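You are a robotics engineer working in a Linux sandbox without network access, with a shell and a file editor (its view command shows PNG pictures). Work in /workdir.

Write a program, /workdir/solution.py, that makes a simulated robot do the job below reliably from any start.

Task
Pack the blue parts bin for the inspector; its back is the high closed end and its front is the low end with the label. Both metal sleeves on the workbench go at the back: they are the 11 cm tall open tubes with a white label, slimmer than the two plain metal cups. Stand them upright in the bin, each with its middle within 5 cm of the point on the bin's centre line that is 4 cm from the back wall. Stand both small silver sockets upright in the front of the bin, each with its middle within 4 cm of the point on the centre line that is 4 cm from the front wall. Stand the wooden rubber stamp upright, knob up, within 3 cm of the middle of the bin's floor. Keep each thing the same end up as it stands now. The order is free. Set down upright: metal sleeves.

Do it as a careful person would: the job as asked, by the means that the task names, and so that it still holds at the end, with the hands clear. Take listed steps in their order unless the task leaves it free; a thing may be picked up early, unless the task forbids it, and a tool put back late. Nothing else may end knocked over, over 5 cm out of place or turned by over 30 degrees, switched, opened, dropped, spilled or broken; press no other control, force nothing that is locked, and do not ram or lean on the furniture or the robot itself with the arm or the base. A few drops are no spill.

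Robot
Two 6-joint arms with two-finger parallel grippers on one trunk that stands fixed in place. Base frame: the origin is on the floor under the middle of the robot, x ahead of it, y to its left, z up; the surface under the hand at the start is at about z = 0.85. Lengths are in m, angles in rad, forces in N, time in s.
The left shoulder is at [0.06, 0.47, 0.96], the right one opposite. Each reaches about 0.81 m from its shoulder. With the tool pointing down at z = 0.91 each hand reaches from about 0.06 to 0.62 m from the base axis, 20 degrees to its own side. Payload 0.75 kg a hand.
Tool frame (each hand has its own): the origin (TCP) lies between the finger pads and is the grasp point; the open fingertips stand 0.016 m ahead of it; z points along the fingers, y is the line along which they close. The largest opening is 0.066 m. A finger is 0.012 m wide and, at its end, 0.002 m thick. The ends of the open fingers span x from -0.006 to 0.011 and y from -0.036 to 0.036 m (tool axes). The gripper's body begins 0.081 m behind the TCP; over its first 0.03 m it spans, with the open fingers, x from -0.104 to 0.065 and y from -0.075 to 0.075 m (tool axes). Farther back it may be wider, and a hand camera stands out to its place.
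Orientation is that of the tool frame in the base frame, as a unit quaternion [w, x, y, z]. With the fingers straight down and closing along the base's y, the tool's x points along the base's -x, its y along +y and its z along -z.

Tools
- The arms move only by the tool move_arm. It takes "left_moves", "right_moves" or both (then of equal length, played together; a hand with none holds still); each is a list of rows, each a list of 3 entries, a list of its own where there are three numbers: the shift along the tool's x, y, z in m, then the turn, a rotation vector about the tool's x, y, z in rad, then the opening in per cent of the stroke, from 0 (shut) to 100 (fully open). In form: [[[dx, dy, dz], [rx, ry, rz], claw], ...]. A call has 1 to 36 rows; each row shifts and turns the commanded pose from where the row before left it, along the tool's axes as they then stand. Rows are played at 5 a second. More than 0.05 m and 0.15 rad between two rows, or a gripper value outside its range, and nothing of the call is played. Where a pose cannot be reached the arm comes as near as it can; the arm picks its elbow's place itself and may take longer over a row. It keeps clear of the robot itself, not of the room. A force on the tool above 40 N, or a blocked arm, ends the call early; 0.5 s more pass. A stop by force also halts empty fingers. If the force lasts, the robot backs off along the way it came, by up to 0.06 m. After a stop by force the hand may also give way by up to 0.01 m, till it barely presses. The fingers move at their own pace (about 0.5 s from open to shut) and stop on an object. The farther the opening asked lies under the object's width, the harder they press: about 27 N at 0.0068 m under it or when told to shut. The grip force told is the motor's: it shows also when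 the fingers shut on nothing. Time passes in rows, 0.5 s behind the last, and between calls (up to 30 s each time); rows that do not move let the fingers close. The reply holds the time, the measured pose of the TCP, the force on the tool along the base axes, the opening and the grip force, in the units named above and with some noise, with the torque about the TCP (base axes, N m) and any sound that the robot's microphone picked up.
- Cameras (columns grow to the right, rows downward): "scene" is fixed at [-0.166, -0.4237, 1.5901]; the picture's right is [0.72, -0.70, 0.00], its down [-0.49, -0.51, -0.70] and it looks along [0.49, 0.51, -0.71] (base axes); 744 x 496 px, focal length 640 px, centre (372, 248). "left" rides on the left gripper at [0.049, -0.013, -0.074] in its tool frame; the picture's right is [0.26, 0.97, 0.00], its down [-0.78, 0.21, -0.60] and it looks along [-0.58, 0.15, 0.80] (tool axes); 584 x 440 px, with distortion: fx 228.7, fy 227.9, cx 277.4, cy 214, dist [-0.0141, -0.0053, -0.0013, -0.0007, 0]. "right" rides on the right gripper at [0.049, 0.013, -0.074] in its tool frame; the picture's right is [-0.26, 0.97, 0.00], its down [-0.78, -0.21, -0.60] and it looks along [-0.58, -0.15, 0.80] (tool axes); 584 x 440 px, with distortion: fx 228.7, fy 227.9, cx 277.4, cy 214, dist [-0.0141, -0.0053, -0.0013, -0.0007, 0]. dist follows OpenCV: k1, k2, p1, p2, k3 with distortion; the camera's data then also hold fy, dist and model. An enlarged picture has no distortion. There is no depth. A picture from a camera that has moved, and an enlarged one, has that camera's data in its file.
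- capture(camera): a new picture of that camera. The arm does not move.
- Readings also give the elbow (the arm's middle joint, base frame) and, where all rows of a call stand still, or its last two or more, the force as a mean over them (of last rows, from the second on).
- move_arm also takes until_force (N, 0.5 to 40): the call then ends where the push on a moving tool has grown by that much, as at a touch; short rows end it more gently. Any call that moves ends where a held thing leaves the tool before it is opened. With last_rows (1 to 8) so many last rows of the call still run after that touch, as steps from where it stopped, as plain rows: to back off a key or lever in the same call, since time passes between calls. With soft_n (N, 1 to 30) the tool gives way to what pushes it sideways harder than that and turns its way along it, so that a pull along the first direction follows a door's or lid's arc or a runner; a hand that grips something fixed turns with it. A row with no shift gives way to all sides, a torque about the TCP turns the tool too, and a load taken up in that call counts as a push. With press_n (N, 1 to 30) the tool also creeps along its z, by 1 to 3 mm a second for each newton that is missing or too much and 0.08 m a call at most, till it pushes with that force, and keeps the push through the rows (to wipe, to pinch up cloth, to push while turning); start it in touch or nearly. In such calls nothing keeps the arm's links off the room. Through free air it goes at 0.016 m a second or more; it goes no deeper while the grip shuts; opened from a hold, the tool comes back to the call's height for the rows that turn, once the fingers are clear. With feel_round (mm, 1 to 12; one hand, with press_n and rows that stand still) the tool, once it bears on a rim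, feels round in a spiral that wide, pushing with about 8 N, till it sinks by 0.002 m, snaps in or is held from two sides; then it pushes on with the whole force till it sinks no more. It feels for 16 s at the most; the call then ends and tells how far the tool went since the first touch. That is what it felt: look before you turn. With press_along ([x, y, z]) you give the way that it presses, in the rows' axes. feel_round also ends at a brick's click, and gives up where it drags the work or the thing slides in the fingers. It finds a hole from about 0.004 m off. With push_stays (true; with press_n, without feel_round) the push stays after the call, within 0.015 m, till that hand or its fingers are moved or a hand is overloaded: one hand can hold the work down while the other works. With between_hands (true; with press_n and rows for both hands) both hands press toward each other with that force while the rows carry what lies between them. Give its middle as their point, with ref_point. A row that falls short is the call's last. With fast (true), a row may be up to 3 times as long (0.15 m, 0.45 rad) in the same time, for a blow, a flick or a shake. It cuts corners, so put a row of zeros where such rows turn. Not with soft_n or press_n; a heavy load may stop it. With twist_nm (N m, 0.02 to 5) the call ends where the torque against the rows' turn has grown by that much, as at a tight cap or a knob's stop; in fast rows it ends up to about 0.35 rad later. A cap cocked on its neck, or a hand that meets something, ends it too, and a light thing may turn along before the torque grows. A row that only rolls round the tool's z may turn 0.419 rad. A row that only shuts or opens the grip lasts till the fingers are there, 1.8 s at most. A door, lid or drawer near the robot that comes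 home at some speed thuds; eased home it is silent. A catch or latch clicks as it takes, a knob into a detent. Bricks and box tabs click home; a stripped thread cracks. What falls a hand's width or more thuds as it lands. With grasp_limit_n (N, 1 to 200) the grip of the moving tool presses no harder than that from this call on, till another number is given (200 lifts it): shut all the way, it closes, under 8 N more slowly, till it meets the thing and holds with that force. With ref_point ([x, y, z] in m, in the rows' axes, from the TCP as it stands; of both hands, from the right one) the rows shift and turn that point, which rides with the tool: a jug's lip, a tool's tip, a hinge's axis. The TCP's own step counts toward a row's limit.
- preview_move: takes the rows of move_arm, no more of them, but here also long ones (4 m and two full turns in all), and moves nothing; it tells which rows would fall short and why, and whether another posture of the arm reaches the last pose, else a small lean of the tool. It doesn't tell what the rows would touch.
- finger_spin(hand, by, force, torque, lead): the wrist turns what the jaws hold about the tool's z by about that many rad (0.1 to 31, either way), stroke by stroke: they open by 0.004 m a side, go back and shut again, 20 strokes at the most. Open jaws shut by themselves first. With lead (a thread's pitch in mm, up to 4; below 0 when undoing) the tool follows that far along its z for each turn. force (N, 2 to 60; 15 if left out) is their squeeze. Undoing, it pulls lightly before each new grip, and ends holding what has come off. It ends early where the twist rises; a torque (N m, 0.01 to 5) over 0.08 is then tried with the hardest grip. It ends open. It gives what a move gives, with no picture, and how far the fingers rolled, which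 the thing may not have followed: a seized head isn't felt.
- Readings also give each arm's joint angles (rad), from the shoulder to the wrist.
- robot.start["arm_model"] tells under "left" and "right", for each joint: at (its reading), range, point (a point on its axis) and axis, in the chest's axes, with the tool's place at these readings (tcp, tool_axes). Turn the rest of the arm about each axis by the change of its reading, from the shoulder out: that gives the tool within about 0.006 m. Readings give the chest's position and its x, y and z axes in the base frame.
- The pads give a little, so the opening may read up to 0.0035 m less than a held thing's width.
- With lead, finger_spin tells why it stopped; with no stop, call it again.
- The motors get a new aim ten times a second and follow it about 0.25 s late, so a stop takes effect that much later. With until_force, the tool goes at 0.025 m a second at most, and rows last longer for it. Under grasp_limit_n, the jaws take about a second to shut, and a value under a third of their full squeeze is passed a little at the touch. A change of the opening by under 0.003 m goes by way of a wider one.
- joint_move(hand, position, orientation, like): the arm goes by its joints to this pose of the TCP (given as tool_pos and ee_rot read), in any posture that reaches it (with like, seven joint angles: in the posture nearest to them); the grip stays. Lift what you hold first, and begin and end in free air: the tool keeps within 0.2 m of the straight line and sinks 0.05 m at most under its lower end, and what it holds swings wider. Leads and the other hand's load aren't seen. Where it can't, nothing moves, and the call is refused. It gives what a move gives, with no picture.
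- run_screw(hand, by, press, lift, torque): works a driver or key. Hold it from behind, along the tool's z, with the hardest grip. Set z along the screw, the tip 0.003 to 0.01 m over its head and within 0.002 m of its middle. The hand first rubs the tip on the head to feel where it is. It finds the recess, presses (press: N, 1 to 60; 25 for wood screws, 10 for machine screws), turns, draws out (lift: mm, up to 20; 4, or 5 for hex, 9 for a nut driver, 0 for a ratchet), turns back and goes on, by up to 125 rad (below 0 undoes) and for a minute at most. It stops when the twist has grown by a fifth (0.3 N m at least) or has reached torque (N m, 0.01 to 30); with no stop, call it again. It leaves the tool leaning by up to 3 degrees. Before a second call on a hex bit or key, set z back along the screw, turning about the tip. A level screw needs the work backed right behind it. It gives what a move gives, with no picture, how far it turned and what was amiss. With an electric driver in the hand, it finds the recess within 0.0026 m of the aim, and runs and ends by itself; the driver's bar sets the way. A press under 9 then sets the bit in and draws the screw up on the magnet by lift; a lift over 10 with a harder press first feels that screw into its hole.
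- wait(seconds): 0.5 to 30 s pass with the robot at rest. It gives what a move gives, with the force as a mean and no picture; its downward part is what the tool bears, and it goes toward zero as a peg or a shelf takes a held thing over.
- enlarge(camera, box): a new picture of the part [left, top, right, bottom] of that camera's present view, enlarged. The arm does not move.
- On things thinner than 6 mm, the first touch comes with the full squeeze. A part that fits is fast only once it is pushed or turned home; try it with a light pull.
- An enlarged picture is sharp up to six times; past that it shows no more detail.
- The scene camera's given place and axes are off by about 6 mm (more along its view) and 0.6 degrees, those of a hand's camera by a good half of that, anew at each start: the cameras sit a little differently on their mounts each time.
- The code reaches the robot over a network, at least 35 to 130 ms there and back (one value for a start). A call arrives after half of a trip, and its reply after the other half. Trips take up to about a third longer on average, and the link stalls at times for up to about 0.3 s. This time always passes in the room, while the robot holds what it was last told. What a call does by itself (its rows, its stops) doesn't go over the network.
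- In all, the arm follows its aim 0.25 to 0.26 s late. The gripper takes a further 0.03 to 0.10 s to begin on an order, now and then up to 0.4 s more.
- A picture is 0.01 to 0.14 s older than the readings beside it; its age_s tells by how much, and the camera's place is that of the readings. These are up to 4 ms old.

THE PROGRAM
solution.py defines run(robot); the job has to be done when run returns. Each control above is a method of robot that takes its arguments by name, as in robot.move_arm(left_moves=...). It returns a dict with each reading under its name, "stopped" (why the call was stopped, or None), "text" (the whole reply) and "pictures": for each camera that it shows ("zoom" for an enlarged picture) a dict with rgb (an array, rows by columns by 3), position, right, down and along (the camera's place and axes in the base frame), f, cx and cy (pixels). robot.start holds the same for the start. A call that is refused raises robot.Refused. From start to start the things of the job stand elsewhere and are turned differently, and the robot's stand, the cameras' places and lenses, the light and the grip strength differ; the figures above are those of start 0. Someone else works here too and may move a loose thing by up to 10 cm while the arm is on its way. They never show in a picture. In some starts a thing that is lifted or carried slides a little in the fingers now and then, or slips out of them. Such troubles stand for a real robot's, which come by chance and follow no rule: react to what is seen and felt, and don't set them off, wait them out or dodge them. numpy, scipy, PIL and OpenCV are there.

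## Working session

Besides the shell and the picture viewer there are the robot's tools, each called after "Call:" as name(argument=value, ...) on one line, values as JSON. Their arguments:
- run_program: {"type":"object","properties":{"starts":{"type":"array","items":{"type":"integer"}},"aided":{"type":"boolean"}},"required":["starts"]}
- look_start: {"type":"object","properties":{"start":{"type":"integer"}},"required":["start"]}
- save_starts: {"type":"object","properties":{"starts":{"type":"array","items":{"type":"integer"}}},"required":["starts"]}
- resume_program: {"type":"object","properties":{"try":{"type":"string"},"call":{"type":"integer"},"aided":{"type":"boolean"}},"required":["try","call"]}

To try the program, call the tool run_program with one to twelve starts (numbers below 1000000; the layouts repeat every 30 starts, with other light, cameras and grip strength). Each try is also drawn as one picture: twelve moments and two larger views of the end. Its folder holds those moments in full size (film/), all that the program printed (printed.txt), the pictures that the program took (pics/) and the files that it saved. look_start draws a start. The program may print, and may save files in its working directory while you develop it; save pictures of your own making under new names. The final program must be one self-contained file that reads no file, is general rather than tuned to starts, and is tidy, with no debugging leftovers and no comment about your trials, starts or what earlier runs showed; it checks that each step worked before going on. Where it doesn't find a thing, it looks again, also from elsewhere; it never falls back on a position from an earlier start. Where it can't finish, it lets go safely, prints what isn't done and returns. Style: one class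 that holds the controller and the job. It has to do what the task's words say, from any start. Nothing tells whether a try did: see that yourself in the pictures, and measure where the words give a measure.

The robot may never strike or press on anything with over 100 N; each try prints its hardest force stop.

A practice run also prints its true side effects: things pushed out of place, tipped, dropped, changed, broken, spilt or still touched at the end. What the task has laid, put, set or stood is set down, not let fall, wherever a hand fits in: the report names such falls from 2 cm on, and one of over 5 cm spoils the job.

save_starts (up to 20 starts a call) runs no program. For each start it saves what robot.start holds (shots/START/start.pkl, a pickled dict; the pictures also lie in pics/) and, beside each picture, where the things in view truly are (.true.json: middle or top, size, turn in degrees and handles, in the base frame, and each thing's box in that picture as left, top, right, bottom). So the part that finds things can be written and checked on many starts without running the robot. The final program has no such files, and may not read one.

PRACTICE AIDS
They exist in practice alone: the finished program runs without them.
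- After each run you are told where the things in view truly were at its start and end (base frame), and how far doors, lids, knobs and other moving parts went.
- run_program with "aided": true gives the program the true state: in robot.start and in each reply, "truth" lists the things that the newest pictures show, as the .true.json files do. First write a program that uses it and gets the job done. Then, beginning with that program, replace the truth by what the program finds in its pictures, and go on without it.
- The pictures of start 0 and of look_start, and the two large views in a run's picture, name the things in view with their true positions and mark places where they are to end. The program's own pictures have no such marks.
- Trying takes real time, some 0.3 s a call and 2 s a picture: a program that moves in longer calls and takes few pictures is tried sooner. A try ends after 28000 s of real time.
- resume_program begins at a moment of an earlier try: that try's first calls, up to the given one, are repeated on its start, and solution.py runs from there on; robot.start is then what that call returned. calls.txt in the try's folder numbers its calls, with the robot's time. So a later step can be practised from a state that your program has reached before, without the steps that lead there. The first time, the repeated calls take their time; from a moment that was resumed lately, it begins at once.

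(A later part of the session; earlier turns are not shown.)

```bash
cd /workdir && cat src/e_plan.py src/f_look.py
```

```text
    # -------------------------------------------------------------------- planning

    @cache
    def hand_points(self, gap):
        """Points all over the gripper, in tool axes."""
        def along(corners, spacing):
            corners = np.asarray(corners)
            counts = np.linalg.norm(np.diff(corners, axis=0), axis=1) // spacing + 1
            return np.concatenate([np.linspace(first, last, int(count), endpoint=False) for
                                   first, last, count in zip(corners, corners[1:], counts)]
                                  + [corners[-1:]])

        finger = np.concatenate([along(self.finger_outline(gap)[i::4], 0.011) for i in range(4)])
        body = [(x, y, z) for half, profile in BODY for x, z in along(profile, 0.02)
                for y in np.linspace(-half, half, int(half / 0.01) + 2)]
        return np.concatenate([finger, finger * [1, -1, 1], body])

    @staticmethod
    def thing_points(kind):
        """Points all round a thing, in its own axes."""
        radius, height = SIZE[kind]
        return np.array([(radius * np.cos(angle), radius * np.sin(angle), z) for angle, z in
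                         product(HEADINGS[::2], np.linspace(0, height, 2 + int(height / 0.04)))])

    def in_bin(self, pose):
        return (abs((np.linalg.inv(self.bin_pose) @ pose)[..., :2, 3]) < BIN_TOP).all(-1)

    def obstacles(self, moved, place):
        """What may be in the way of a thing at a place, as prisms with rounded corners.

        Each is a frame, two half lengths of its core, a radius around that and a height.
        The bin's walls are thickened on the side away from the place.
        """
        length, width = BIN_MOUTH
        if self.in_bin(place):
            prisms = [(shift(length), BIN_LIP, width, 0, BIN_HEIGHT),
                      (shift(-length - 0.008), 0.009, width, 0, BIN_FRONT_HEIGHT)]
            for side in (-1, 1):
                prisms += [(shift(y=side * (width + 0.009)), length, 0.009, 0, BIN_HEIGHT),
                           (shift(-length - 0.004, side * width), 0.004, BIN_POST, 0, BIN_HEIGHT)]
        else:
            prisms = [(np.eye(4), *BIN_TOP, 0.002, BIN_HEIGHT)]
        prisms = [(self.bin_pose @ shift(z=0.002) @ frame, *size) for frame, *size in prisms]
        for thing in self.things:
            if thing is not moved and thing.found:
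                prisms += self.prisms(thing.kind, thing.pose)
        return prisms

    @staticmethod
    def prisms(kind, pose):
        radius, height = SIZE[kind]
        prisms = [(pose, 0, 0, radius + (0 if kind in GOAL else 0.01), height)]
        if kind == "stamp":
            prisms.append((pose, *STAMP_BASE[:2], 0, STAMP_BASE[2]))
        if kind == "housing":
            prisms.append((pose, 0, 0, 0.125, 0.008))
        return prisms

    @staticmethod
    def clearance(prisms, poses, points):
        """For each pose of a set of points, its least distance from the prisms (up to 5 cm)."""
        least = np.full(len(poses), 0.05)
        if len(poses) == 0:
            return least
        extent = np.linalg.norm(points, axis=1).max() + 0.05
        points = np.c_[points, np.ones(len(points))].T.astype(np.float32)
        for frame, length, width, radius, height in prisms:
            local = (np.linalg.inv(frame @ shift(z=height / 2)) @ poses).astype(np.float32)
            if (abs(local[:, :2, 3]) - (length, width)).max(1).min() > extent + radius:
                continue
            x, y, z = [abs(local[:, i] @ points) - half
                       for i, half in enumerate((length, width, height / 2))]
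            x, y, z = np.maximum(x, 0), np.maximum(y, 0), np.maximum(z, 0)
            level = np.maximum(np.sqrt(x * x + y * y) - radius, 0)
            least = np.minimum(least, np.sqrt((level * level + z * z).min(1)))
        return least

    def hand_room(self, poses):
        """The open hand's least distance from the bin and the things, at each pose."""
        return self.clearance(self.obstacles(None, np.eye(4)), poses, self.hand_points(STROKE))

    @staticmethod
    def risk(clearance):
        """The cost of coming this close to something."""
        cost = np.minimum((0.008 / np.maximum(clearance, 0.001)) ** 2, np.maximum(40 - 12000 * clearance, 16))
        return np.where(clearance > 0.0005, cost, np.inf)

    def grips(self, kind, fallen):
        """Tool poses in a thing's frame, by heading and style, and each style's own cost.

        A fallen thing may also be held from the side or from its foot, a socket by its ends.
        """
        pitches = np.r_[PITCHES, RIGHTING_PITCHES] if fallen else PITCHES
        styles = [(shift(z=height) @ TOOL_DOWN @ turn("y", pitch) @ shift(-PAD_X, 0, -depth), cost)
                  for (height, depth, cost), pitch in product(HOLDS[kind], pitches)]
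        if fallen and kind != "stamp":
            styles += [(self.end_for_end(kind) @ pose, cost) for pose, cost in styles if pose[2, 2] > -0.85]
        if fallen and kind == "socket":
            across = shift(z=SIZE[kind][1] / 2) @ turn("x", np.radians([-90, 90]))
            styles += [(pose @ shift(-PAD_X, 0, -0.011), 5) for pose in across]
        poses, costs = map(np.array, zip(*styles))
        return turn("z", HEADINGS[:, None]) @ poses, costs

    @staticmethod
    def open_gap(kind, grip):
        """How far the fingers open around a thing: wider for a grip by its ends."""
        return OPEN_GAP[kind] + 0.01 * abs(grip[..., 2, 1]).round()

    def above(self, hand, place, grip, height):
        """The tool's pose with a thing held that high over a place, leaning if it must.

        The lowest part of the way runs square to the line along which the fingers close.
        """
        pose = shift(z=height) @ place @ grip
        slope = pose[..., 2:3, 1]
        pose[..., :2, 3] -= pose[..., :2, 1] * slope / (1 - slope ** 2) * min(height, 0.04)
        return self.eased(hand, pose, np.linalg.inv(grip)[..., :3, 3])

    def grip_costs(self, hand, thing, place, grips, gap):
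        """For each grip, the cost of taking up or setting down a thing at a place."""
        way = np.array([self.above(hand, place, grips, height) for height in (0, 0.06, 0.11, CARRY)])
        lean = np.arccos(np.clip((way[..., :3, 2] * (place @ grips)[:, :3, 2]).sum(-1), -1, 1))
        slant = np.arccos(np.clip(-way[0, :, 2, 2], -1, 1))
        sideways = abs((place @ grips)[:, 2, 1])
        possible = self.within_limits(hand, way).all(0) & (lean[0] < 0.07) & (lean[-1] < 0.6)
        costs = np.where(possible, 0, np.inf)
        costs += (lean[0] / 0.03) ** 2 + (lean[2] / 0.2) ** 2 + (slant / 0.7) ** 2 + (sideways / 0.25) ** 2
        costs += (np.maximum(self.stretch(hand, way[0]) - 0.55, 0) / 0.03) ** 2

        body = self.thing_points(thing.kind)
        prisms, points = self.obstacles(thing, place), self.hand_points(gap)
        heights = way[0, :, 2, :3] @ points.T + way[0, :, 2, 3:] - self.ground(place)
        room = heights[:, points[:, 2] < -0.01].min(1) - 0.004
        costs += np.minimum(heights.min(1) / 0.001 - 1, 0) ** 2 + np.where(heights.min(1) < -0.004, np.inf, 0)
        for level, poses in enumerate(way[:3]):
            some = possible & (room > 0.0005) & ((lean[level] + sideways > 0.01) | (level == 0))
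            around = self.clearance(prisms, poses[some] @ np.linalg.inv(grips[some]), body)
            if place is thing.pose:
                around += 0.004 if level else 1
            room[some] = np.minimum.reduce(
                [room[some], around, self.clearance(prisms, poses[some], points)])
        return costs + self.risk(room)

    def costs_at(self, thing, places, grips):
        """Grip costs by hand, place, heading and style."""
        costs = np.full((len(HANDS), len(places), *grips.shape[:2]), np.inf)
        gaps = self.open_gap(thing.kind, grips)
        for (arm, hand), (number, place), gap in product(enumerate(HANDS), enumerate(places), np.unique(gaps)):
            poses = place @ grips
            some = ((gaps == gap) & (poses[..., 2, 2] < -0.53) & (abs(poses[..., 2, 1]) < 0.55)
                    & (self.stretch(hand, poses) < 0.6))
            if some.any():
                costs[arm, number][some] = self.grip_costs(hand, thing, place, grips[some], gap)
        return costs

    def ground(self, place):
        return BENCH + BIN_FLOOR * self.in_bin(place)

    def heading_costs(self, thing, place):
        """The cost of a thing's resting at a place, by how it is turned about its axis."""
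        if thing.kind != "stamp":
            return np.zeros(len(HEADINGS))
        prisms, poses = self.obstacles(thing, place), place @ turn("z", HEADINGS)
        for slot in self.slots("sleeve"):
            prisms += self.prisms("sleeve", slot)
        base = np.array(list(product(np.linspace(-1, 1, 7), (-1, 0, 1), (0.2,)))) * STAMP_BASE
        return self.risk(self.clearance(prisms, poses, base) * (abs(poses[:, 2, 0]) < 0.1))

    def slots(self, kind):
        """Places in the bin for a kind of thing, well within what the job allows."""
        spots = np.array(list(product(*SLOTS[kind])))
        spots = spots[np.hypot(spots[:, 0] - GOAL[kind][0], spots[:, 1]) < GOAL[kind][1] - 0.007]
        return self.bin_pose @ shift(*spots.T, BIN_FLOOR)

    def slot_costs(self, thing, slots, grips):
        """Grip costs at the slots, with what each slot costs a like thing that is to follow."""
        costs = self.costs_at(thing, slots, grips)
        spots = (np.linalg.inv(self.bin_pose) @ slots)[:, :2, 3]
        centre, allowed = GOAL[thing.kind]
        costs += (np.hypot(spots[:, 0] - centre, spots[:, 1])[:, None, None] / allowed) ** 4
        if any(other.kind == thing.kind and other is not thing and not self.is_packed(other)
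               for other in self.things):
            apart = np.linalg.norm((spots[:, None] - spots) / [0.045, 0.027], axis=2) > 1
            later = np.where(apart, np.minimum(costs.min((0, 2, 3)), 50), 50).min(1)
            costs += (later - later.min())[:, None, None]
        return costs

    def rests(self, kind, fallen):
        """Places to stand a thing for a while, in the bin and among the things, or to lay it."""
        grid = np.array(list(product(np.arange(0.15, 0.6, 0.03), np.arange(-0.48, 0.49, 0.03))))
        bench = [shift(x, y, BENCH) for x, y in grid if not self.in_bin(shift(x, y))
                 and cv2.pointPolygonTest(self.work_area, (x, y), True) > -0.005]
        floor = [self.bin_pose @ shift(x, y, BIN_FLOOR)
                 for x, y in product(np.arange(-2, 4) * 0.02, np.arange(-2, 3) * 0.014)]
        lying = [place @ turn("z", heading) @ self.postures(kind, True)[0]
                 for place, heading in product(bench[::3], HEADINGS[::2])]
        return bench + floor + (lying if fallen else [])

    def best_move(self, thing, grips, picks, places, costs):
        """The cheapest way to take a thing to one of these places, given the grips' costs."""
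        best = SimpleNamespace(cost=np.inf)
        turned = np.arange(len(HEADINGS))[:, None] - np.arange(len(HEADINGS))
        for (arm, hand), (number, place) in product(enumerate(HANDS), enumerate(places)):
            total = costs[arm, number, :, None] + picks[arm]
            if total.min() < best.cost:
                rolls = self.joints(hand, np.array([place, thing.pose])[:, None, None] @ grips)[..., 5]
                total += abs(rolls[0, :, None] - rolls[1]) * (0.2 + 2 * abs(grips[0, :, 2, 0]))
                total += self.heading_costs(thing, place)[turned, None]
            if total.min() < best.cost:
                put, taken, style = np.unravel_index(total.argmin(), total.shape)
                best = SimpleNamespace(cost=total.min(), hand=hand, grip=grips[taken, style],
                                       place=place @ turn("z", HEADINGS[put - taken]))
        return best

    def plan(self, thing, held=None):
        """A thing's next move: into its slot, or to a rest from which that is easier.

        With `held`, a move under way, its hand and grip are the only ones to begin with.
        """
        fallen = (held.place if held else thing.pose)[2, 2] < 0.9
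        grips, style_costs = self.grips(thing.kind, fallen)
        if held:
            grips = np.concatenate([grips, turn("z", HEADINGS[:, None]) @ held.grip], 1)
            picks = np.full((len(HANDS), *grips.shape[:2]), np.inf)
            picks[HANDS.index(held.hand), 0, -1] = 0
            style_costs = np.r_[style_costs + REGRIP, 1000]
        else:
            picks = self.costs_at(thing, [thing.pose], grips)[:, 0] + style_costs
        slots = self.slots(thing.kind)
        at_slots = self.slot_costs(thing, slots, grips)
        direct = self.best_move(thing, grips, picks, slots, at_slots)
        if direct.cost < picks.min() + (at_slots + style_costs).min() + REGRIP:
            return direct
        rests = self.rests(thing.kind, fallen)
        near_edge = [10 * max(0.33 - rest[0, 3], 0) * (not self.in_bin(rest)) for rest in rests]
        at_rests = self.costs_at(thing, rests, grips) + np.reshape(near_edge, (-1, 1, 1))
        once_held = np.minimum(at_slots.min((1, 2), keepdims=True), 1000 if held else np.inf)
        for _ in range(2):
            onward = (at_rests + style_costs + once_held).min((0, 2, 3), keepdims=True)
            by_rests = at_rests + REGRIP + onward
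            once_held = np.minimum(once_held, by_rests.min((1, 2), keepdims=True))
        relay = self.best_move(thing, grips, picks, rests, by_rests)
        return min(direct, relay, key=lambda move: move.cost)

    def is_packed(self, thing):
        place = np.linalg.inv(self.bin_pose) @ thing.pose
        centre, allowed = GOAL[thing.kind]
        return (thing.found and place[2, 2] > 0.99
                and np.hypot(place[0, 3] - centre, place[1, 3]) < allowed - 0.002)

    # --------------------------------------------------------------- looking around

    def look_from(self, hand, spot, stations, zoom=1):
        """Views of a spot on the bench from those stations at which the empty hand is safe.

        With `zoom`, each view has an enlarged one of the spot with it.
        """
        self.make_ready(hand)
        self.opening[hand] = 100.0
        target, views = np.r_[spot[:2], BENCH + 0.04], []
        for span, rise, swing, roll in stations:
            pose = self.viewpoint(hand, target, span, rise, swing, roll * SIDE[hand])
            if self.within_limits(hand, pose) and self.hand_room(pose[None]) > 0.025:
                self.cruise(hand, pose)
                view = self.look(hand)
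                if zoom > 1:
                    size = np.array(view.free.shape[::-1])
                    half = size / zoom / 2
                    centre = np.clip(self.project(view, target), half, size - half)
                    view.enlarged = self.look(hand, np.r_[centre - half, centre + half])
                views.append(view)
        return views

    def overview(self, hand):
        """Views of a hand's half of the bench."""
        return [view for (x, y), station in OVERVIEW
                for view in self.look_from(hand, (x, y * SIDE[hand]), [station])]

    @staticmethod
    def agreement(views):
        """The part of the bin's expected edges that the last fit has found in these views."""
        return sum(view.matched for view in views) / (sum(view.expected for view in views) + 5)

    def survey(self):
        """Look at the bench and the bin from all sides and calibrate on the bin.

        Gives the hand cameras' views, or none if the bin doesn't fit them.
        """
        self.estimate, self.doubt = np.zeros(len(FIRST_DOUBT)), np.diag(FIRST_DOUBT ** 2)
        for hand in HANDS:
            self.park(hand)
        views = [self.look("scene")]
        for hand in HANDS:
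            views += self.overview(hand)
            self.estimate[BIN] = self.search_bin(views)
            views += self.look_from(hand, self.estimate[BIN], ROUND_THE_BIN)
            self.calibrate_mount(hand, views)
        self.estimate[BIN] = self.search_bin(views)
        self.calibrate(views, (40, 30, 20, 12, 6, 4, 3, 3))
        fits = [self.agreement([view]) > 0.35 for view in views[1:] if view.expected > 25]
        return views[1:] if len(fits) > 8 and np.mean(fits) > 0.85 else []

    def take_stock(self, views):
        """List the things and the obstacles, and mark out where things may be set down."""
        self.first_views = views
        for kind, count in COUNT.items():
            sightings = self.search(views, kind, (0, 0), 1)
            for _ in range(count):
                thing = SimpleNamespace(kind=kind, pose=self.bin_pose, found=False, ends_known=True,
                                        searches=0, moves=0)
                self.things.append(thing)
                for likeness, pose in sightings:
                    if likeness > CONVINCING[kind] and self.may_be(thing, views, likeness, pose):
                        thing.pose, thing.found = pose, True
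                        break
        corners = np.array(list(product((-1, 1), (-1, 1), (0,)))) * np.r_[np.subtract(BIN_TOP, 0.03), 0]
        spots = [thing.pose[:3, 3] for thing in self.parts if thing.found]
        self.work_area = cv2.convexHull(
            np.float32([*spots, *carry_points(self.bin_pose, corners)])[:, :2].copy())

    @property
    def parts(self):
        """The things that are to be packed."""
        return [thing for thing in self.things if thing.kind in GOAL]

    def may_be(self, thing, views, likeness, pose):
        """Whether a sighting can be of this thing, and is not of the bin or of another thing."""
        radius, height = SIZE[thing.kind]
        core = np.outer(np.linspace(0.25, 0.75, 5) * height, (0, 0, 1))
        if self.clearance(self.obstacles(thing, pose), pose[None], core) < 0.3 * radius:
            return False
        return thing.kind != "sleeve" or self.refine_flat(views, "cup", pose, 0.004)[1] < likeness

    def refine_flat(self, views, kind, pose, step):
        """The likeliest pose, and its likeness, of a thing slid a little over its ground."""
        round_on_end = kind != "stamp" and abs(pose[2, 2]) > 0.99
        axes = shift(*self.middle(kind, pose))
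        return self.refine(views, kind, pose, axes, (step, step, 0, 0, 0, 0 if round_on_end else 0.04))

    def shows(self, view, kind, pose):
        """Whether a view has a thing at this pose near and in plain sight."""
        points = carry_points(pose, self.thing_points(kind) * (0.8, 0.8, 1))
        plain = (sample(view.free, self.project(view, points)[None])[0] > 0.99) & ~self.hidden(view, kind, points)
        return plain.mean() > 0.72 and np.linalg.norm(points.mean(0) - view.pose[:3, 3]) < 0.45

    def review(self, views):
        """Check the parts in plain sight: one that isn't there is lost, one close by is measured."""
        for thing in self.parts:
            showing = [view for view in views if thing.found and self.shows(view, thing.kind, thing.pose)]
            if showing:
                aside = min(np.linalg.norm((view.pose - thing.pose)[:2, 3]) for view in showing)
                pose, likeness = self.refine_flat(showing, thing.kind, thing.pose, 0.0015 + 0.005 * aside)
                thing.found = likeness > 0.85 * CONVINCING[thing.kind]
                if thing.found and aside < 0.17:
                    thing.pose = pose

    def track_bin(self, views):
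        """Fit the bin's place anew and take its contents along. False if it doesn't fit."""
        before, estimate, doubt = self.bin_pose, self.estimate, self.doubt
        contents = [thing for thing in self.parts if self.in_bin(thing.pose)]
        for moved in (False, True):
            self.estimate, self.doubt = estimate.copy(), doubt.copy()
            self.doubt[BIN, BIN] += np.diag(FIRST_DOUBT[BIN] * (1 if moved else 0.04)) ** 2
            if moved:
                self.estimate[BIN] = self.search_bin([*views, self.look("scene")])
            self.calibrate(views, (40, 30, 20) * moved + (12, 8, 5, 3))
            if self.agreement(views) > 0.35:
                for thing in contents:
                    thing.pose = self.bin_pose @ np.linalg.inv(before) @ thing.pose
                return True
        self.estimate, self.doubt = estimate, doubt
        return False

    def hands_by_distance(self, spot):
        return sorted(HANDS, key=lambda hand: np.linalg.norm(SHOULDER[hand][:2] - spot[:2]))

    def sightings(self, views, thing, spot, reach):
        """Poses near a spot at which a part may stand or lie, the likeliest first.

        Nothing lay at first, so what looked like a lying thing even then counts for less.
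        """
        found = self.search(views, thing.kind, spot, reach)
        for likeness, pose in self.search(views, thing.kind, spot, reach, fallen=True):
            before = self.likeness(self.first_views, thing.kind, pose[None])[0]
            found.append((likeness - max(before - 0.15, 0), pose))
        return [pose for likeness, pose in sorted(found, key=lambda sighting: -sighting[0])
                if likeness > 0.7 * CONVINCING[thing.kind] and self.may_be(thing, views, likeness, pose)]

    def close_fits(self, views, kind, pose):
        """A thing fitted to each enlarged view that shows it: the view, the pose, the likeness."""
        return [(view.enlarged, *self.refine_flat([view.enlarged], kind, pose, 0.002))
                for view in views if self.shows(view.enlarged, kind, pose)]

    def tell_ends(self, kind, fits):
        """By how much the marks speak for a thing's fitted poses, against those end for end."""
        if kind == "stamp":
            return 1.0
        spins = turn("z", np.radians(np.arange(0, 360, 5)))
        ways = np.concatenate([spins, self.end_for_end(kind) @ spins])
        scores = np.mean([self.likeness([view], kind, pose @ ways, self.marks) for view, pose, _ in fits], 0)
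        return scores[:len(spins)].max() - scores[len(spins):].max()

    def examine(self, thing, spot):
        """Look closely whether a part is at a spot, and which way round. True if it is there.

        Where no mark shows, its top is taken to point as before, or away from where it fell.
        """
        views, fits = [], []
        for hand in self.hands_by_distance(spot):
            if len(fits) < 2:
                views += self.look_from(hand, spot, ROUND_A_SPOT, zoom=3)
                options = [(pose, self.close_fits(views, thing.kind, pose))
                           for pose in self.sightings(views, thing, spot, 1.7 * SIZE[thing.kind][0])]
                pose, fits = max(options, default=(None, []),
                                 key=lambda option: sum(fit[2] - CLOSE_PROOF for fit in option[1]))
        if sum(fit[2] - CLOSE_PROOF for fit in fits) <= 0:
            return False
        verdict = self.tell_ends(thing.kind, fits)
        marked = abs(verdict) > MARK_PROOF
        if not marked:
            verdict = pose[:3, 2] @ (thing.pose[:3, 2] + 3 * (self.middle(thing.kind, pose) - thing.pose[:3, 3]) * (1, 1, 0))
        thing.ends_known = marked or (thing.ends_known and pose[2, 2] > 0.9)
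        thing.pose, thing.found = pose if verdict > 0 else pose @ self.end_for_end(thing.kind), True
        return True

    def find_again(self, thing):
        """Look for a lost part: around its last place with each hand, then all over."""
        spot = self.middle(thing.kind, thing.pose)
        hands = self.hands_by_distance(spot)
        views, examined = [], []
        for hand, reach in zip(hands + hands[::-1], (0.17, 0.3, 0, 1)):
            views += self.look_from(hand, spot, ROUND_A_SPOT) if 0 < reach < 1 else self.overview(hand)
            self.review(views)
            for pose in self.sightings(views, thing, spot, reach)[:3]:
                middle = self.middle(thing.kind, pose)
                if all(np.linalg.norm(middle - other) > SIZE[thing.kind][0] for other in examined):
                    if self.examine(thing, middle):
                        return True
                    examined.append(middle)
        return False
```

```bash
cd /workdir && cat src/g_job.py src/z_tail.py dev/harness.py dev/p1.py dev/topple.py dev/ed.py dev/off.py
```

```text
    # --------------------------------------------------------------------- handling

    def holds(self, hand, thing):
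        return self.opening[hand] == 0 and self.gap(hand) > 0.6 * SIZE[thing.kind][0]

    def lower(self, hand, place, grip, heights):
        """Creep down over a place, height by height, or till the ground is felt.

        False if the hand is stopped or held off on the way.
        """
        for height in heights:
            pose = self.above(hand, place, grip, height)
            allowed, sunk = min(0.003 + 0.3 * abs(height), 0.02), 0
            for _ in range(4):
                if not self.creep(hand, shift(z=sunk) @ pose, 0.022 + height / 5):
                    return False
                miss = (self.tool_pose(hand) - pose)[:3, 3]
                down = height + miss[2] < 0.006
                if self.support(hand) > (TOUCHING if down else PRESSING):
                    return down
                aside, sunk = np.linalg.norm(miss[:2]), np.clip(miss[2], -0.004, 0)
                if aside < 0.002 + 0.01 * height and miss[2] < allowed:
                    break
            if aside > 0.006 or miss[2] > allowed + 0.006:
                return False
        return True

    def lift(self, hand, place, grip, top=CARRY):
        """Go back up over a place, slowly at first. True if the hand was not stopped."""
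        now = (self.tool_pose(hand) - place @ grip)[2, 3]
        return all(self.creep(hand, self.above(hand, place, grip, height), 0.025 + height / 2)
                   for height in (0.015, 0.04, 0.07, 0.11, CARRY) if now + 0.01 < height <= top)

    def take(self, thing, move):
        """Reach for a thing, watching it and its neighbours, and grip it. True if it is held."""
        hand, grip, planned = move.hand, move.grip, thing.pose
        known = [other for other in self.parts if other.found]
        self.make_ready(hand)
        self.opening[hand] = 100 * self.open_gap(thing.kind, move.grip) / STROKE
        if not self.cruise(hand, self.above(hand, planned, grip, CARRY)):
            return False
        for heights in ((), (0.135, 0.105), (0.08, 0.058)):
            if not self.lower(hand, thing.pose, grip, heights):
                return False
            self.review([self.look(hand)])
            if (not all(other.found for other in known)
                    or np.linalg.norm((thing.pose - planned)[:3, 3]) > 0.008):
                return False
        if not self.lower(hand, thing.pose, grip, (0.04, 0.022, 0.007, 0)):
            return False
        self.set_gap(hand, 0)
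        if not self.holds(hand, thing) or self.gap(hand) > 2 * SIZE[thing.kind][0] + 0.004:
            self.set_gap(hand, self.open_gap(thing.kind, move.grip))
            thing.found = False
            return False
        off = step_between(thing.pose @ grip, self.tool_pose(hand))
        move.grip = grip @ nudge(off * (1, 0, 1, 0, 1, 0))  # the pads have put the rest right
        return True

    def look_past(self, thing, move):
        """Measure how a thing now sits in the hand, and give the view with it left out.

        A slide, and still more a swing about the pads, has to show clearly to be believed.
        """
        view, tool = self.look(move.hand), self.tool_pose(move.hand)
        believed, pads = tool @ np.linalg.inv(move.grip), tool @ shift(PAD_X, 0, 0.005)
        spin = 0.04 * (thing.kind == "stamp")
        pose, likeness = self.refine([view], thing.kind, believed, believed, (0.0005, 0.0005, 0, 0, 0, spin))
        drop, across, swing = np.array(list(product(
            np.arange(-0.008, 0.032, 0.0015), np.arange(-2, 3) * 0.0015, np.arange(-9, 10) * 0.1))).T
        slides = shift(z=-drop) @ pads @ shift(across) @ turn("y", swing) @ np.linalg.inv(pads) @ pose
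        unlikely = SLIDE_PROOF[thing.kind] @ np.array([swing ** 0, abs(swing)])
        best = (self.likeness([view], thing.kind, slides) - unlikely).argmax()
        steps = (0.0005, 0.0005, 0.001, 0, 0.04 * (swing[best] != 0), spin)
        slid, better = self.refine([view], thing.kind, slides[best], pads, steps)
        if better > likeness + unlikely[best]:
            pose, likeness = slid, better
        if likeness > CONVINCING[thing.kind]:
            move.grip = np.linalg.inv(pose) @ tool
        thing.pose = tool @ np.linalg.inv(move.grip)
        points = self.outline(thing.kind, (np.linalg.inv(thing.pose) @ view.pose)[None, :3, 3])[0][0]
        hull = cv2.convexHull(self.project(view, carry_points(thing.pose, points)).astype(np.int32))
        cv2.fillConvexPoly(view.free, hull, 0)
        cv2.polylines(view.free, [hull], True, 0, 9)
        view.edges = None
        return view

    def bring(self, thing, move):
        """Carry a held thing over its place, look, and choose the place anew. True if it is there."""
        hand = move.hand
        for looks_left in (2, 1, 0):
            top = self.above(hand, move.place, move.grip, CARRY)
            if not self.cruise(hand, top, speed=0.15) or not self.holds(hand, thing):
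                return False
            if not looks_left:
                break
            view = self.look_past(thing, move)
            if self.in_bin(move.place):
                self.track_bin([view])
            self.review([view])
            update = self.plan(thing, move)
            if update.cost == np.inf:
                return False
            move.place = update.place
            change = step_between(top, self.above(hand, move.place, move.grip, CARRY))
            if np.linalg.norm(change[:3]) < 0.025 and np.linalg.norm(change[3:]) < 0.2:
                break
        return True

    def set_down(self, thing, move, slack):
        """Lower a held thing till it is borne. True if that is within `slack` of its place."""
        hand = move.hand
        if self.lower(hand, move.place, move.grip, (0.148, 0.13, 0.1, 0.065, 0.035)):
            self.look_past(thing, move)
            lead = self.lead[hand]
            landed = self.lower(hand, move.place, move.grip, (0.02, *np.arange(8, -13, -5) / 1000))
            self.relax(hand, lead)
            if landed:
                return self.holds(hand, thing)
        if not self.holds(hand, thing):
            return False
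        self.look_past(thing, move)
        return np.linalg.norm((thing.pose - move.place)[:3, 3]) < slack

    def transfer(self, thing, move):
        """Carry out one planned move of a thing; failing that, put it back."""
        hand = move.hand
        if not self.take(thing, move):
            self.lift(hand, thing.pose, move.grip)
            return
        origin, thing.found = thing.pose, False
        first_grip = move.grip
        self.lift(hand, origin, move.grip)
        for slack in (0.007, 0.012, 0.02, np.inf):
            if not self.holds(hand, thing):
                thing.pose = self.tool_pose(hand) @ np.linalg.inv(move.grip)
                self.rise(hand)
                return
            if slack == np.inf:
                move.place, move.grip = origin, first_grip
                self.cruise(hand, self.above(hand, origin, first_grip, CARRY), speed=0.15)
                self.lower(hand, origin, first_grip, (0.13, 0.1, *np.arange(70, -11, -5) / 1000))
            elif self.bring(thing, move):
                if self.set_down(thing, move, slack):
                    break
                self.lift(hand, move.place, move.grip)
        self.set_gap(hand, self.open_gap(thing.kind, move.grip))
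        thing.pose, thing.found = move.place, True
        self.lift(hand, move.place, move.grip, 0.07)
        self.review([self.look(hand)])
        self.lift(hand, move.place, move.grip)
        if not thing.ends_known:
            self.examine(thing, self.middle(thing.kind, thing.pose))

    # ---------------------------------------------------------------------- the job

    def inspect(self):
        """Look into the bin with both hands and check what stands in it."""
        views = [view for hand in HANDS
                 for view in self.look_from(hand, self.estimate[BIN], ROUND_A_SPOT[1:], zoom=2.4)]
        self.track_bin(views)
        self.review(views)
        for thing in self.parts:
            fits = self.close_fits(views, thing.kind, thing.pose)
            thing.found &= sum(fit[2] - CLOSE_PROOF for fit in fits) >= 0

    def step(self):
        """Find or move the next part that needs it. False if there is nothing more to try."""
        order = sorted(self.parts, key=lambda thing: (
            thing.searches, thing.found, list(GOAL).index(thing.kind), -thing.pose[1, 3]))
        for thing in order:
            if self.is_packed(thing) or thing.searches >= 3 or thing.moves >= 12:
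                continue
            if not thing.found:
                thing.searches += not self.find_again(thing)
                return True
            move = self.plan(thing)
            if move.cost < np.inf:
                thing.moves += 1
                self.transfer(thing, move)
                return True
        return False

    def pack(self):
        views = self.survey() or self.survey()
        if not views:
            return
        self.take_stock(views)
        for _ in range(4):
            for _ in range(40):
                if not self.step():
                    break
            self.inspect()
            if not self.step():
                return

    def run(self):
        self.pack()
        for hand in HANDS:
            self.park(hand)
        left = [thing.kind for thing in self.parts if not self.is_packed(thing)]
        if not self.things:
            print("Not done: the bin was not found, nothing is packed.")
        elif left:
            print(f"Not done: not standing in its place in the bin: {', '.join(left)}.")
        else:
            print("The bin is packed.")


def run(robot):
    BinPacker(robot).run()
"""dev only: runs the program with tracing; the program itself never sees the truth"""
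import os,sys,pickle,time,traceback,shutil; os.environ['OMP_NUM_THREADS']='1'; os.environ['OPENBLAS_NUM_THREADS']='1'
from main import *
import main
from rec import Rec,things,first_views
np.set_printoptions(suppress=True,linewidth=220,precision=1)
NAME={'socket':'socket','sleeve':'metal sleeve','stamp':'rubber stamp','cup':'filter bowl','housing':'filter housing'}
def mm(v): return '('+','.join('%.0f'%(1e3*x) for x in v)+')'
class Traced(BinPacker):
    def at(s): return '[%d t%.0f]'%(s.robot.n,s.readings['time'])
    def say(s,*a): print(s.at(),*a)
    def note(s,*a): s.say('**',*a); s.notes.append(' '.join(map(str,(s.robot.n,)+a)))
    def G(s):
        B=s.robot.truth.get('parts bin')
        return None if not B else s.bin_pose@np.linalg.inv(s.bin_frame(np.r_[B[0]['centre'][:2],np.radians(B[0]['yaw']+90)]))
    def vs(s,kind,pose):
        c=(pose@shift(z=SIZE[kind][1]/2))[:3,3]; o='%s%s'%(kind,mm(c)); G=s.G(); T=s.robot.truth.get(NAME[kind])
        if pose[2,2]<.9995: o+=' tilt%.0f'%np.degrees(np.arccos(max(pose[2,2],-1)))
        if G is not None and T:
            t=min(T,key=lambda t:np.linalg.norm(t['centre']-c)); o+=' err%s T%s'%(mm(c-carry_points(G,np.array([t['centre']]))[0]),t.get('tilt'))
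        return o
    def snap(s): pickle.dump({k:v for k,v in s.__dict__.items() if k not in('robot','readings','first_views')},open('state_%d.pkl'%s.robot.n,'wb'))
    def survey(s):
        V=super().survey(); s.say('survey',len(V),' '.join('%d'%(100*s.agreement([v])) for v in V if v.expected>25),'bin',mm(s.estimate[BIN]))
        if not V: s.note('survey failed')
        return V
    def take_stock(s,views):
        super().take_stock(views); s.say('stock',' | '.join(s.vs(t.kind,t.pose) if t.found else t.kind+' MISSING' for t in s.things))
        for t in s.things:
            if not t.found: s.note('not in stock',t.kind)
        pickle.dump([SimpleNamespace(**{**vars(v),'rgb':v.rgb.astype(np.uint8),'free':v.free.astype(np.uint8),'edges':None}) for v in views],open('first.pkl','wb'))
    def search(s,views,kind,centre,reach,fallen=False):
        r=super().search(views,kind,centre,reach,fallen); s.say('  search',kind,fallen,len(views),'%.2f'%reach,' '.join('%.2f%s'%(l,mm(s.middle(kind,p)[:2])) for l,p in r[:5])); return r
    def close_fits(s,views,kind,pose):
        r=super().close_fits(views,kind,pose); s.say('  close',s.vs(kind,pose),' '.join('%.2f'%f[2] for f in r)); return r
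    def tell_ends(s,kind,fits):
        r=super().tell_ends(kind,fits); s.say('  ends %.2f'%r); return r
    def examine(s,thing,spot):
        r=super().examine(thing,spot); (s.say if r else s.note)(' examine',r,mm(spot),s.vs(thing.kind,thing.pose) if r else '',thing.ends_known); return r
    def review(s,views):
        f=[t for t in s.parts if t.found]; s.L=[]; super().review(views); s.say(' review',' | '.join(s.L)); s.L=None
        for t in f:
            if not t.found: s.note('lost',s.vs(t.kind,t.pose))
    def refine_flat(s,views,kind,pose,step):
        p,l=super().refine_flat(views,kind,pose,step)
        if getattr(s,'L',None) is not None: s.L.append('%.2f %s'%(l,s.vs(kind,p)))
        return p,l
    def track_bin(s,views):
        e=s.estimate[BIN].copy(); r=super().track_bin(views); s.say(' bin',r,'%.2f'%s.agreement(views),[v.expected for v in views],mm(s.estimate[BIN]-e))
        if not r or abs(s.estimate[BIN]-e)[:2].max()>.006: s.note('bin',r,mm(s.estimate[BIN]-e))
        return r
    def plan(s,thing,held=None):
        m=super().plan(thing,held)
        if m.cost==np.inf: s.note('no plan',thing.kind,bool(held)); s.snap()
        else: s.say('replan' if held else 'PLAN',thing.kind,m.hand,'cost %.1f pitch %.0f'%(m.cost,np.degrees(np.arctan2(m.grip[2,0],-m.grip[2,2]))),'to',('bin'+mm((np.linalg.inv(s.bin_pose)@m.place)[:2,3])) if s.in_bin(m.place) else mm(m.place[:2,3]),'up %.0f'%m.place[2,2])
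        return m
    def creep(s,hand,pose,*a):
        r=super().creep(hand,pose,*a); s.C=getattr(s,'C',[])+[mm((s.tool_pose(hand)-pose)[:3,3]).replace('-0','0')]; return r
    def lower(s,hand,place,grip,steps,*a):
        s.C=[]; r=super().lower(hand,place,grip,steps,*a)
        if steps: (s.say if r else s.note)(' lower',r,steps[-1],''.join(s.C if r else s.C[-2:]),s.readings[hand+'_wrist_force'],'%.1f'%s.support(hand))
        return r
    def lift(s,*a):
        s.C=[]; r=super().lift(*a); s.say(' lift',r,''.join(s.C)); return r
    def set_gap(s,hand,gap,**k):
        f=s.readings[hand+'_wrist_force']; t=s.tool_pose(hand)[:3,3]; T=[x for k_ in GOAL for x in s.robot.truth.get(NAME[k_],[])]; o=''
        if T: x=min(T,key=lambda x:np.linalg.norm(x['centre'][:2]-t[:2])); o='foot %.0f tilt %s'%(1e3*(x['foot_top_z'][0]-BENCH),x['tilt'])
        r=super().set_gap(hand,gap,**k); s.say(' gap %.0f -> %.1f'%(gap*1e3,s.gap(hand)*1e3),f,o); return r
    def look_past(s,thing,move):
        g=move.grip; v=super().look_past(thing,move); d=step_between(np.linalg.inv(g),np.linalg.inv(move.grip)); a=np.degrees(np.linalg.norm(d[3:]))
        (s.note if a>8 or np.linalg.norm(d[:3])>.008 else s.say)(' in hand',mm(d[:3]),'%.0f deg'%a,s.vs(thing.kind,thing.pose)); return v
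    def take(s,thing,move):
        r=super().take(thing,move)
        if not r: s.note('take failed',thing.kind)
        return r
    def bring(s,thing,move):
        r=super().bring(thing,move)
        if not r: s.note('bring failed',thing.kind)
        return r
    def set_down(s,thing,*a):
        r=super().set_down(thing,*a)
        if not r: s.note('set_down failed',thing.kind)
        return r
    def step(s): s.snap(); return super().step()
    def find_again(s,thing):
        r=super().find_again(thing); s.note('find_again',r,s.vs(thing.kind,thing.pose)); return r
def run(robot,resume=None):
    out=sys.stdout; sys.stdout=open('log.txt','w',1); shutil.copy(main.__file__,'main_used.txt'); R=Rec(robot); t0=time.process_time()
    if resume:
        b=Traced.__new__(Traced); b.__dict__.update(pickle.load(open(resume,'rb'))); b.robot=R; b.first_views=first_views(os.path.dirname(resume)); b.readings=R.wait(seconds=.5); b.survey=lambda:[0]; b.take_stock=lambda v:0; b.snap=lambda:0
    else: b=Traced(R)
    b.notes=R.notes
    try: b.run()
    except Exception: traceback.print_exc(file=sys.stdout); b.notes.append(traceback.format_exc()[-400:])
    sys.stdout.close(); sys.stdout=out
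    print('; '.join(b.notes)[-700:]); print(open('log.txt').readlines()[-1].strip(),'cpu %.0f'%(time.process_time()-t0))
from off import *
from lay import truth
st=pickle.load(open('shots/0/start.pkl','rb'))
def world(s,seed=None):
    b=BinPacker(SimpleNamespace(start=st)); T=truth(s); B=T['parts bin'][0]; b.estimate[BIN]=[*B['centre'][:2],np.radians(B['yaw']+90)]
    b.things=[SimpleNamespace(found=True,kind=k,pose=shift(*t['centre'][:2],BENCH)@turn('z',np.pi/2)) for k,n in NAME.items() for t in T.get(n,[])]
    pts=[t.pose[:2,3] for t in b.things if t.kind in GOAL]+list(carry_points(b.bin_pose,np.array([[x*(BIN_TOP[0]-.03),y*(BIN_TOP[1]-.03),0] for x in(-1,1) for y in(-1,1)]))[:,:2])
    b.work_area=cv2.convexHull(np.float32(pts)); return b
def one(s):
    b=world(s); t0=time.time(); o='%2d'%s
    for t in sorted([t for t in b.things if t.kind in GOAL],key=lambda t:(list(GOAL).index(t.kind),-t.pose[1,3])):
        o+=' |'+t.kind[:2]
        for k in range(3):
            m=b.plan(t)
            if m.cost==np.inf: o+=' FAIL'; break
            t.pose=m.place; q=(np.linalg.inv(b.bin_pose)@t.pose if b.in_bin(t.pose) else t.pose)[:2,3]*1e3
            G,c=b.grips(t.kind,False); hold=abs(G-m.grip).sum((2,3)).min(0).argmin()//len(PITCHES)
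            o+=' %s %.0f p%.0f%s'%(m.hand[0].upper(),m.cost,np.degrees(np.arcsin(m.grip[2,0])),'*'*hold)+('' if b.is_packed(t) else '(%.0f,%.0f)'%tuple(q))
            if b.is_packed(t): break
    return o+'  t%.0f'%(time.time()-t0)
if __name__=='__main__':
    from multiprocessing import Pool
    for o in Pool(2).imap(one,[int(a) for a in sys.argv[1:]] or range(30)): print(o)
"""dev only: lets things fall over on purpose, to practise finding and righting them"""
from harness import *
import harness
def close(s,kind,c):
    hand=min(HANDS,key=lambda h:np.linalg.norm(SHOULDER[h][:2]-c[:2])+.2*(SIDE[h]*(c[1]-s.estimate[BIN][1])<0)); 
    for st in ROUND_A_SPOT:
        for v in s.look_from(hand,c,[st]):
            half=np.array([584,440])/(12 if kind=='socket' else 6); p=np.clip(s.project(v,np.array([c]))[0],half+1,np.array([584,440])-half-1)
            s.look(hand,np.r_[p-half,p+half]); s.say('CLOSE',kind,list(c))
def topple(s,thing,rng):
    grips,sc=s.grips(thing.kind)[:2]; picks=s.costs_at(thing,[thing.pose],grips)[:,0]+sc
    if picks.min()==np.inf: return
    a,h,k=np.unravel_index(picks.argmin(),picks.shape); move=SimpleNamespace(hand=HANDS[a],grip=grips[h,k],origin=thing.pose); hand=move.hand
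    if not s.take(thing,move): s.lift(hand,thing.pose,move.grip); return
    s.lift(hand,thing.pose,move.grip,.07); opts=[]
    for ang in rng.permutation(HEADINGS):
        place=shift(z=.02+SIZE[thing.kind][0]*.7)@thing.pose@turn('z',ang)@turn('x',.8)@turn('z',-ang); pose=place@move.grip
        room=s.clearance(s.obstacles(thing,thing.pose),np.array([pose,shift(z=.06)@pose]),s.hand_points(STROKE)).min()
        if s.within_limits(hand,pose) and s.stretch(hand,pose)<.57 and room>.005 and place[0,2]>-.25 and (thing.kind!='stamp' or abs(np.cos(ang))>.8): opts.append((pose,place))
    if not opts:
        s.lower(hand,thing.pose,move.grip,(.04,.02,.008,0)); s.set_gap(hand,OPEN_GAP[thing.kind]); s.lift(hand,thing.pose,move.grip); return
    s.travel(hand,opts[0][0],speed=.08); s.set_gap(hand,STROKE); s.rise(hand); thing.found=False; thing.pose=opts[0][1]; thing.dropped=True; s.note('toppled',thing.kind)
def pack(s):
    s.take_stock(s.survey()); rng=np.random.default_rng(int(abs(s.estimate[BIN][1])*1e3))
    P={k:[t for t in s.parts if t.kind==k] for k in GOAL}
    for t in P['socket']+P['sleeve']: close(s,t.kind,(t.pose@shift(z=SIZE[t.kind][1]/2))[:3,3])
    chosen=[P['sleeve'][rng.integers(2)],P['stamp'][0],*P['socket']]
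    for t in chosen:
        for o in s.parts:
            if not o.found and not getattr(o,'dropped',0): s.find_again(o)
        topple(s,t,rng)
    s.snap()
    for t in chosen:
        hand=min(HANDS,key=lambda h:np.linalg.norm(SHOULDER[h][:2]-t.pose[:2,3])); s.look_from(hand,t.pose[:3,3],ROUND_A_SPOT[1:2])
        for c in sorted(s.robot.truth.get(NAME[t.kind],[]),key=lambda c:np.linalg.norm(c['centre']-t.pose[:3,3]))[:1]:
            if c['tilt']>20: s.note(t.kind,c['centre'],c['tilt']); close(s,t.kind,np.array(c['centre']))
Traced.pack=pack
run=harness.run
def sub(f,*pairs):
    f='/workdir/'+(f if '/' in f else 'src/'+f); s=open(f).read()
    for a,b in zip(pairs[::2],pairs[1::2]):
        assert s.count(a)==1,(f,s.count(a),a); s=s.replace(a,b)
    open(f,'w').write(s)
def meth(f,name,new):
    import re
    f='/workdir/src/'+f; s=open(f).read()
    m=re.search(r'(    @\w+\n)?    def %s\(.*?(?=\n    (@|def |# ---)|\Z)'%name,s,re.S); assert m,name
    open(f,'w').write(s[:m.start()]+new.lstrip('\n')+s[m.end()+(0 if new else 1):])
import os; os.environ['OMP_NUM_THREADS']='1'; os.environ['OPENBLAS_NUM_THREADS']='1'
import sys,pickle,time,glob; sys.path.insert(0,'/workdir/dev')
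from main import *; from rec import *; from mont import mont
from cam import circ,draw
np.set_printoptions(suppress=True,linewidth=220,precision=1)
def offline(run,upto=None):
    L=load(run); b=BinPacker(SimpleNamespace(start=L[0][2])); V=[]; T={}
    for i,(n,kw,r) in enumerate(L[:upto]):
        if 'time' in r: b.readings=r
        for k,v in things(r.get('truth',[])).items():
            if len(v)>=len(T.get(k,[])): T[k]=v
        if n in('capture','enlarge'):
            v=b.make_view(kw['camera'],list(r['pictures'].values())[0]); v.call=i; v.truth=things(r.get('truth',[])); V.append(v)
    return b,V,T
def bgr(v): return np.ascontiguousarray(v.rgb[...,::-1]).clip(0,255).astype(np.uint8)
def calibrated(run):
    b,V,T=offline(run); b.estimate,b.doubt,sl=pickle.load(open(run+'/cal.pkl','rb'))
    for v,s in zip(V,sl): v.slack=s; v.pose=b.camera_pose(v,b.estimate)@nudge(s)
    return b,V,T
def show_bin(b,v):
    im=bgr(v); n,p,_=b.bin_outline(v,b.bin_pose); m,f,nr=b.match_bin(v,3)
    for i,q in zip(n,p):
        if i in m:
            k=list(m).index(i); draw(im,np.array([q,q+(f[k]-q)*10]),(0,255,0))
        else: cv2.circle(im,tuple(q.round().astype(int)),1,(0,0,255),-1)
    return im
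NAME={'socket':'socket','sleeve':'metal sleeve','stamp':'rubber stamp','cup':'filter bowl','housing':'filter housing'}
def show_thing(b,v,kind,pose,im=None,k=1,col=(0,255,0)):
    if im is None: im=cv2.resize(bgr(v),None,fx=k,fy=k,interpolation=cv2.INTER_CUBIC)
    P,E=b.outline(kind,(np.linalg.inv(pose)@v.pose)[None,:3,3])
    for p,e in zip(P[0],E[0]):
        if e.any(): draw(im,b.project(v,carry_points(pose,np.array([p-e/4,p+e/4]))),col,k)
    return im
def state(run,n,L=None):
    L=L or load(run,False); b=BinPacker.__new__(BinPacker); b.__dict__.update(pickle.load(open(f'{run}/state_{n}.pkl','rb')))
    b.readings=[r for _,_,r in L[:n+1] if 'left_tool_pos' in r][-1]; return b
def views_of(b,L,first,last):
    V=[]; T={}
    for i,(n,kw,r) in enumerate(L[:last+1]):
        if 'left_tool_pos' in r: b.readings=r
        for k,v in things(r.get('truth',[])).items():
            if i>=first and len(v)>=len(T.get(k,[])): T[k]=v
        if i>=first and n in('capture','enlarge'): v=b.make_view(kw['camera'],list(r['pictures'].values())[0]); v.call=i; v.zoom=n=='enlarge'; V.append(v)
    return V,T
def crop(b,v,c,size=.06,px=220,kind=None,pose=None):
    p=b.project(v,np.array([c]))[0]; r=size*v.focal[0]/np.linalg.norm(c-v.pose[:3,3])/2; k=px/2/r
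    im=cv2.warpAffine(bgr(v),np.array([[k,0,px/2-k*p[0]],[0,k,px/2-k*p[1]]]),(px,px),flags=cv2.INTER_CUBIC)
    if kind:
        P,E=b.outline(kind,(np.linalg.inv(pose)@v.pose)[None,:3,3])
        for q,e in zip(P[0],E[0]):
            if e.any(): cv2.circle(im,tuple(((b.project(v,carry_points(pose,q[None]))[0]-p)*k+px/2).round().astype(int).tolist()),1,(0,255,0),-1)
    return im
def grid(ims,n,f='/workdir/dev/a.jpg'):
    ims=list(ims)+[0*ims[0]]*(-len(ims)%n); cv2.imwrite(f,np.vstack([np.hstack(ims[i:i+n]) for i in range(0,len(ims),n)]))
```

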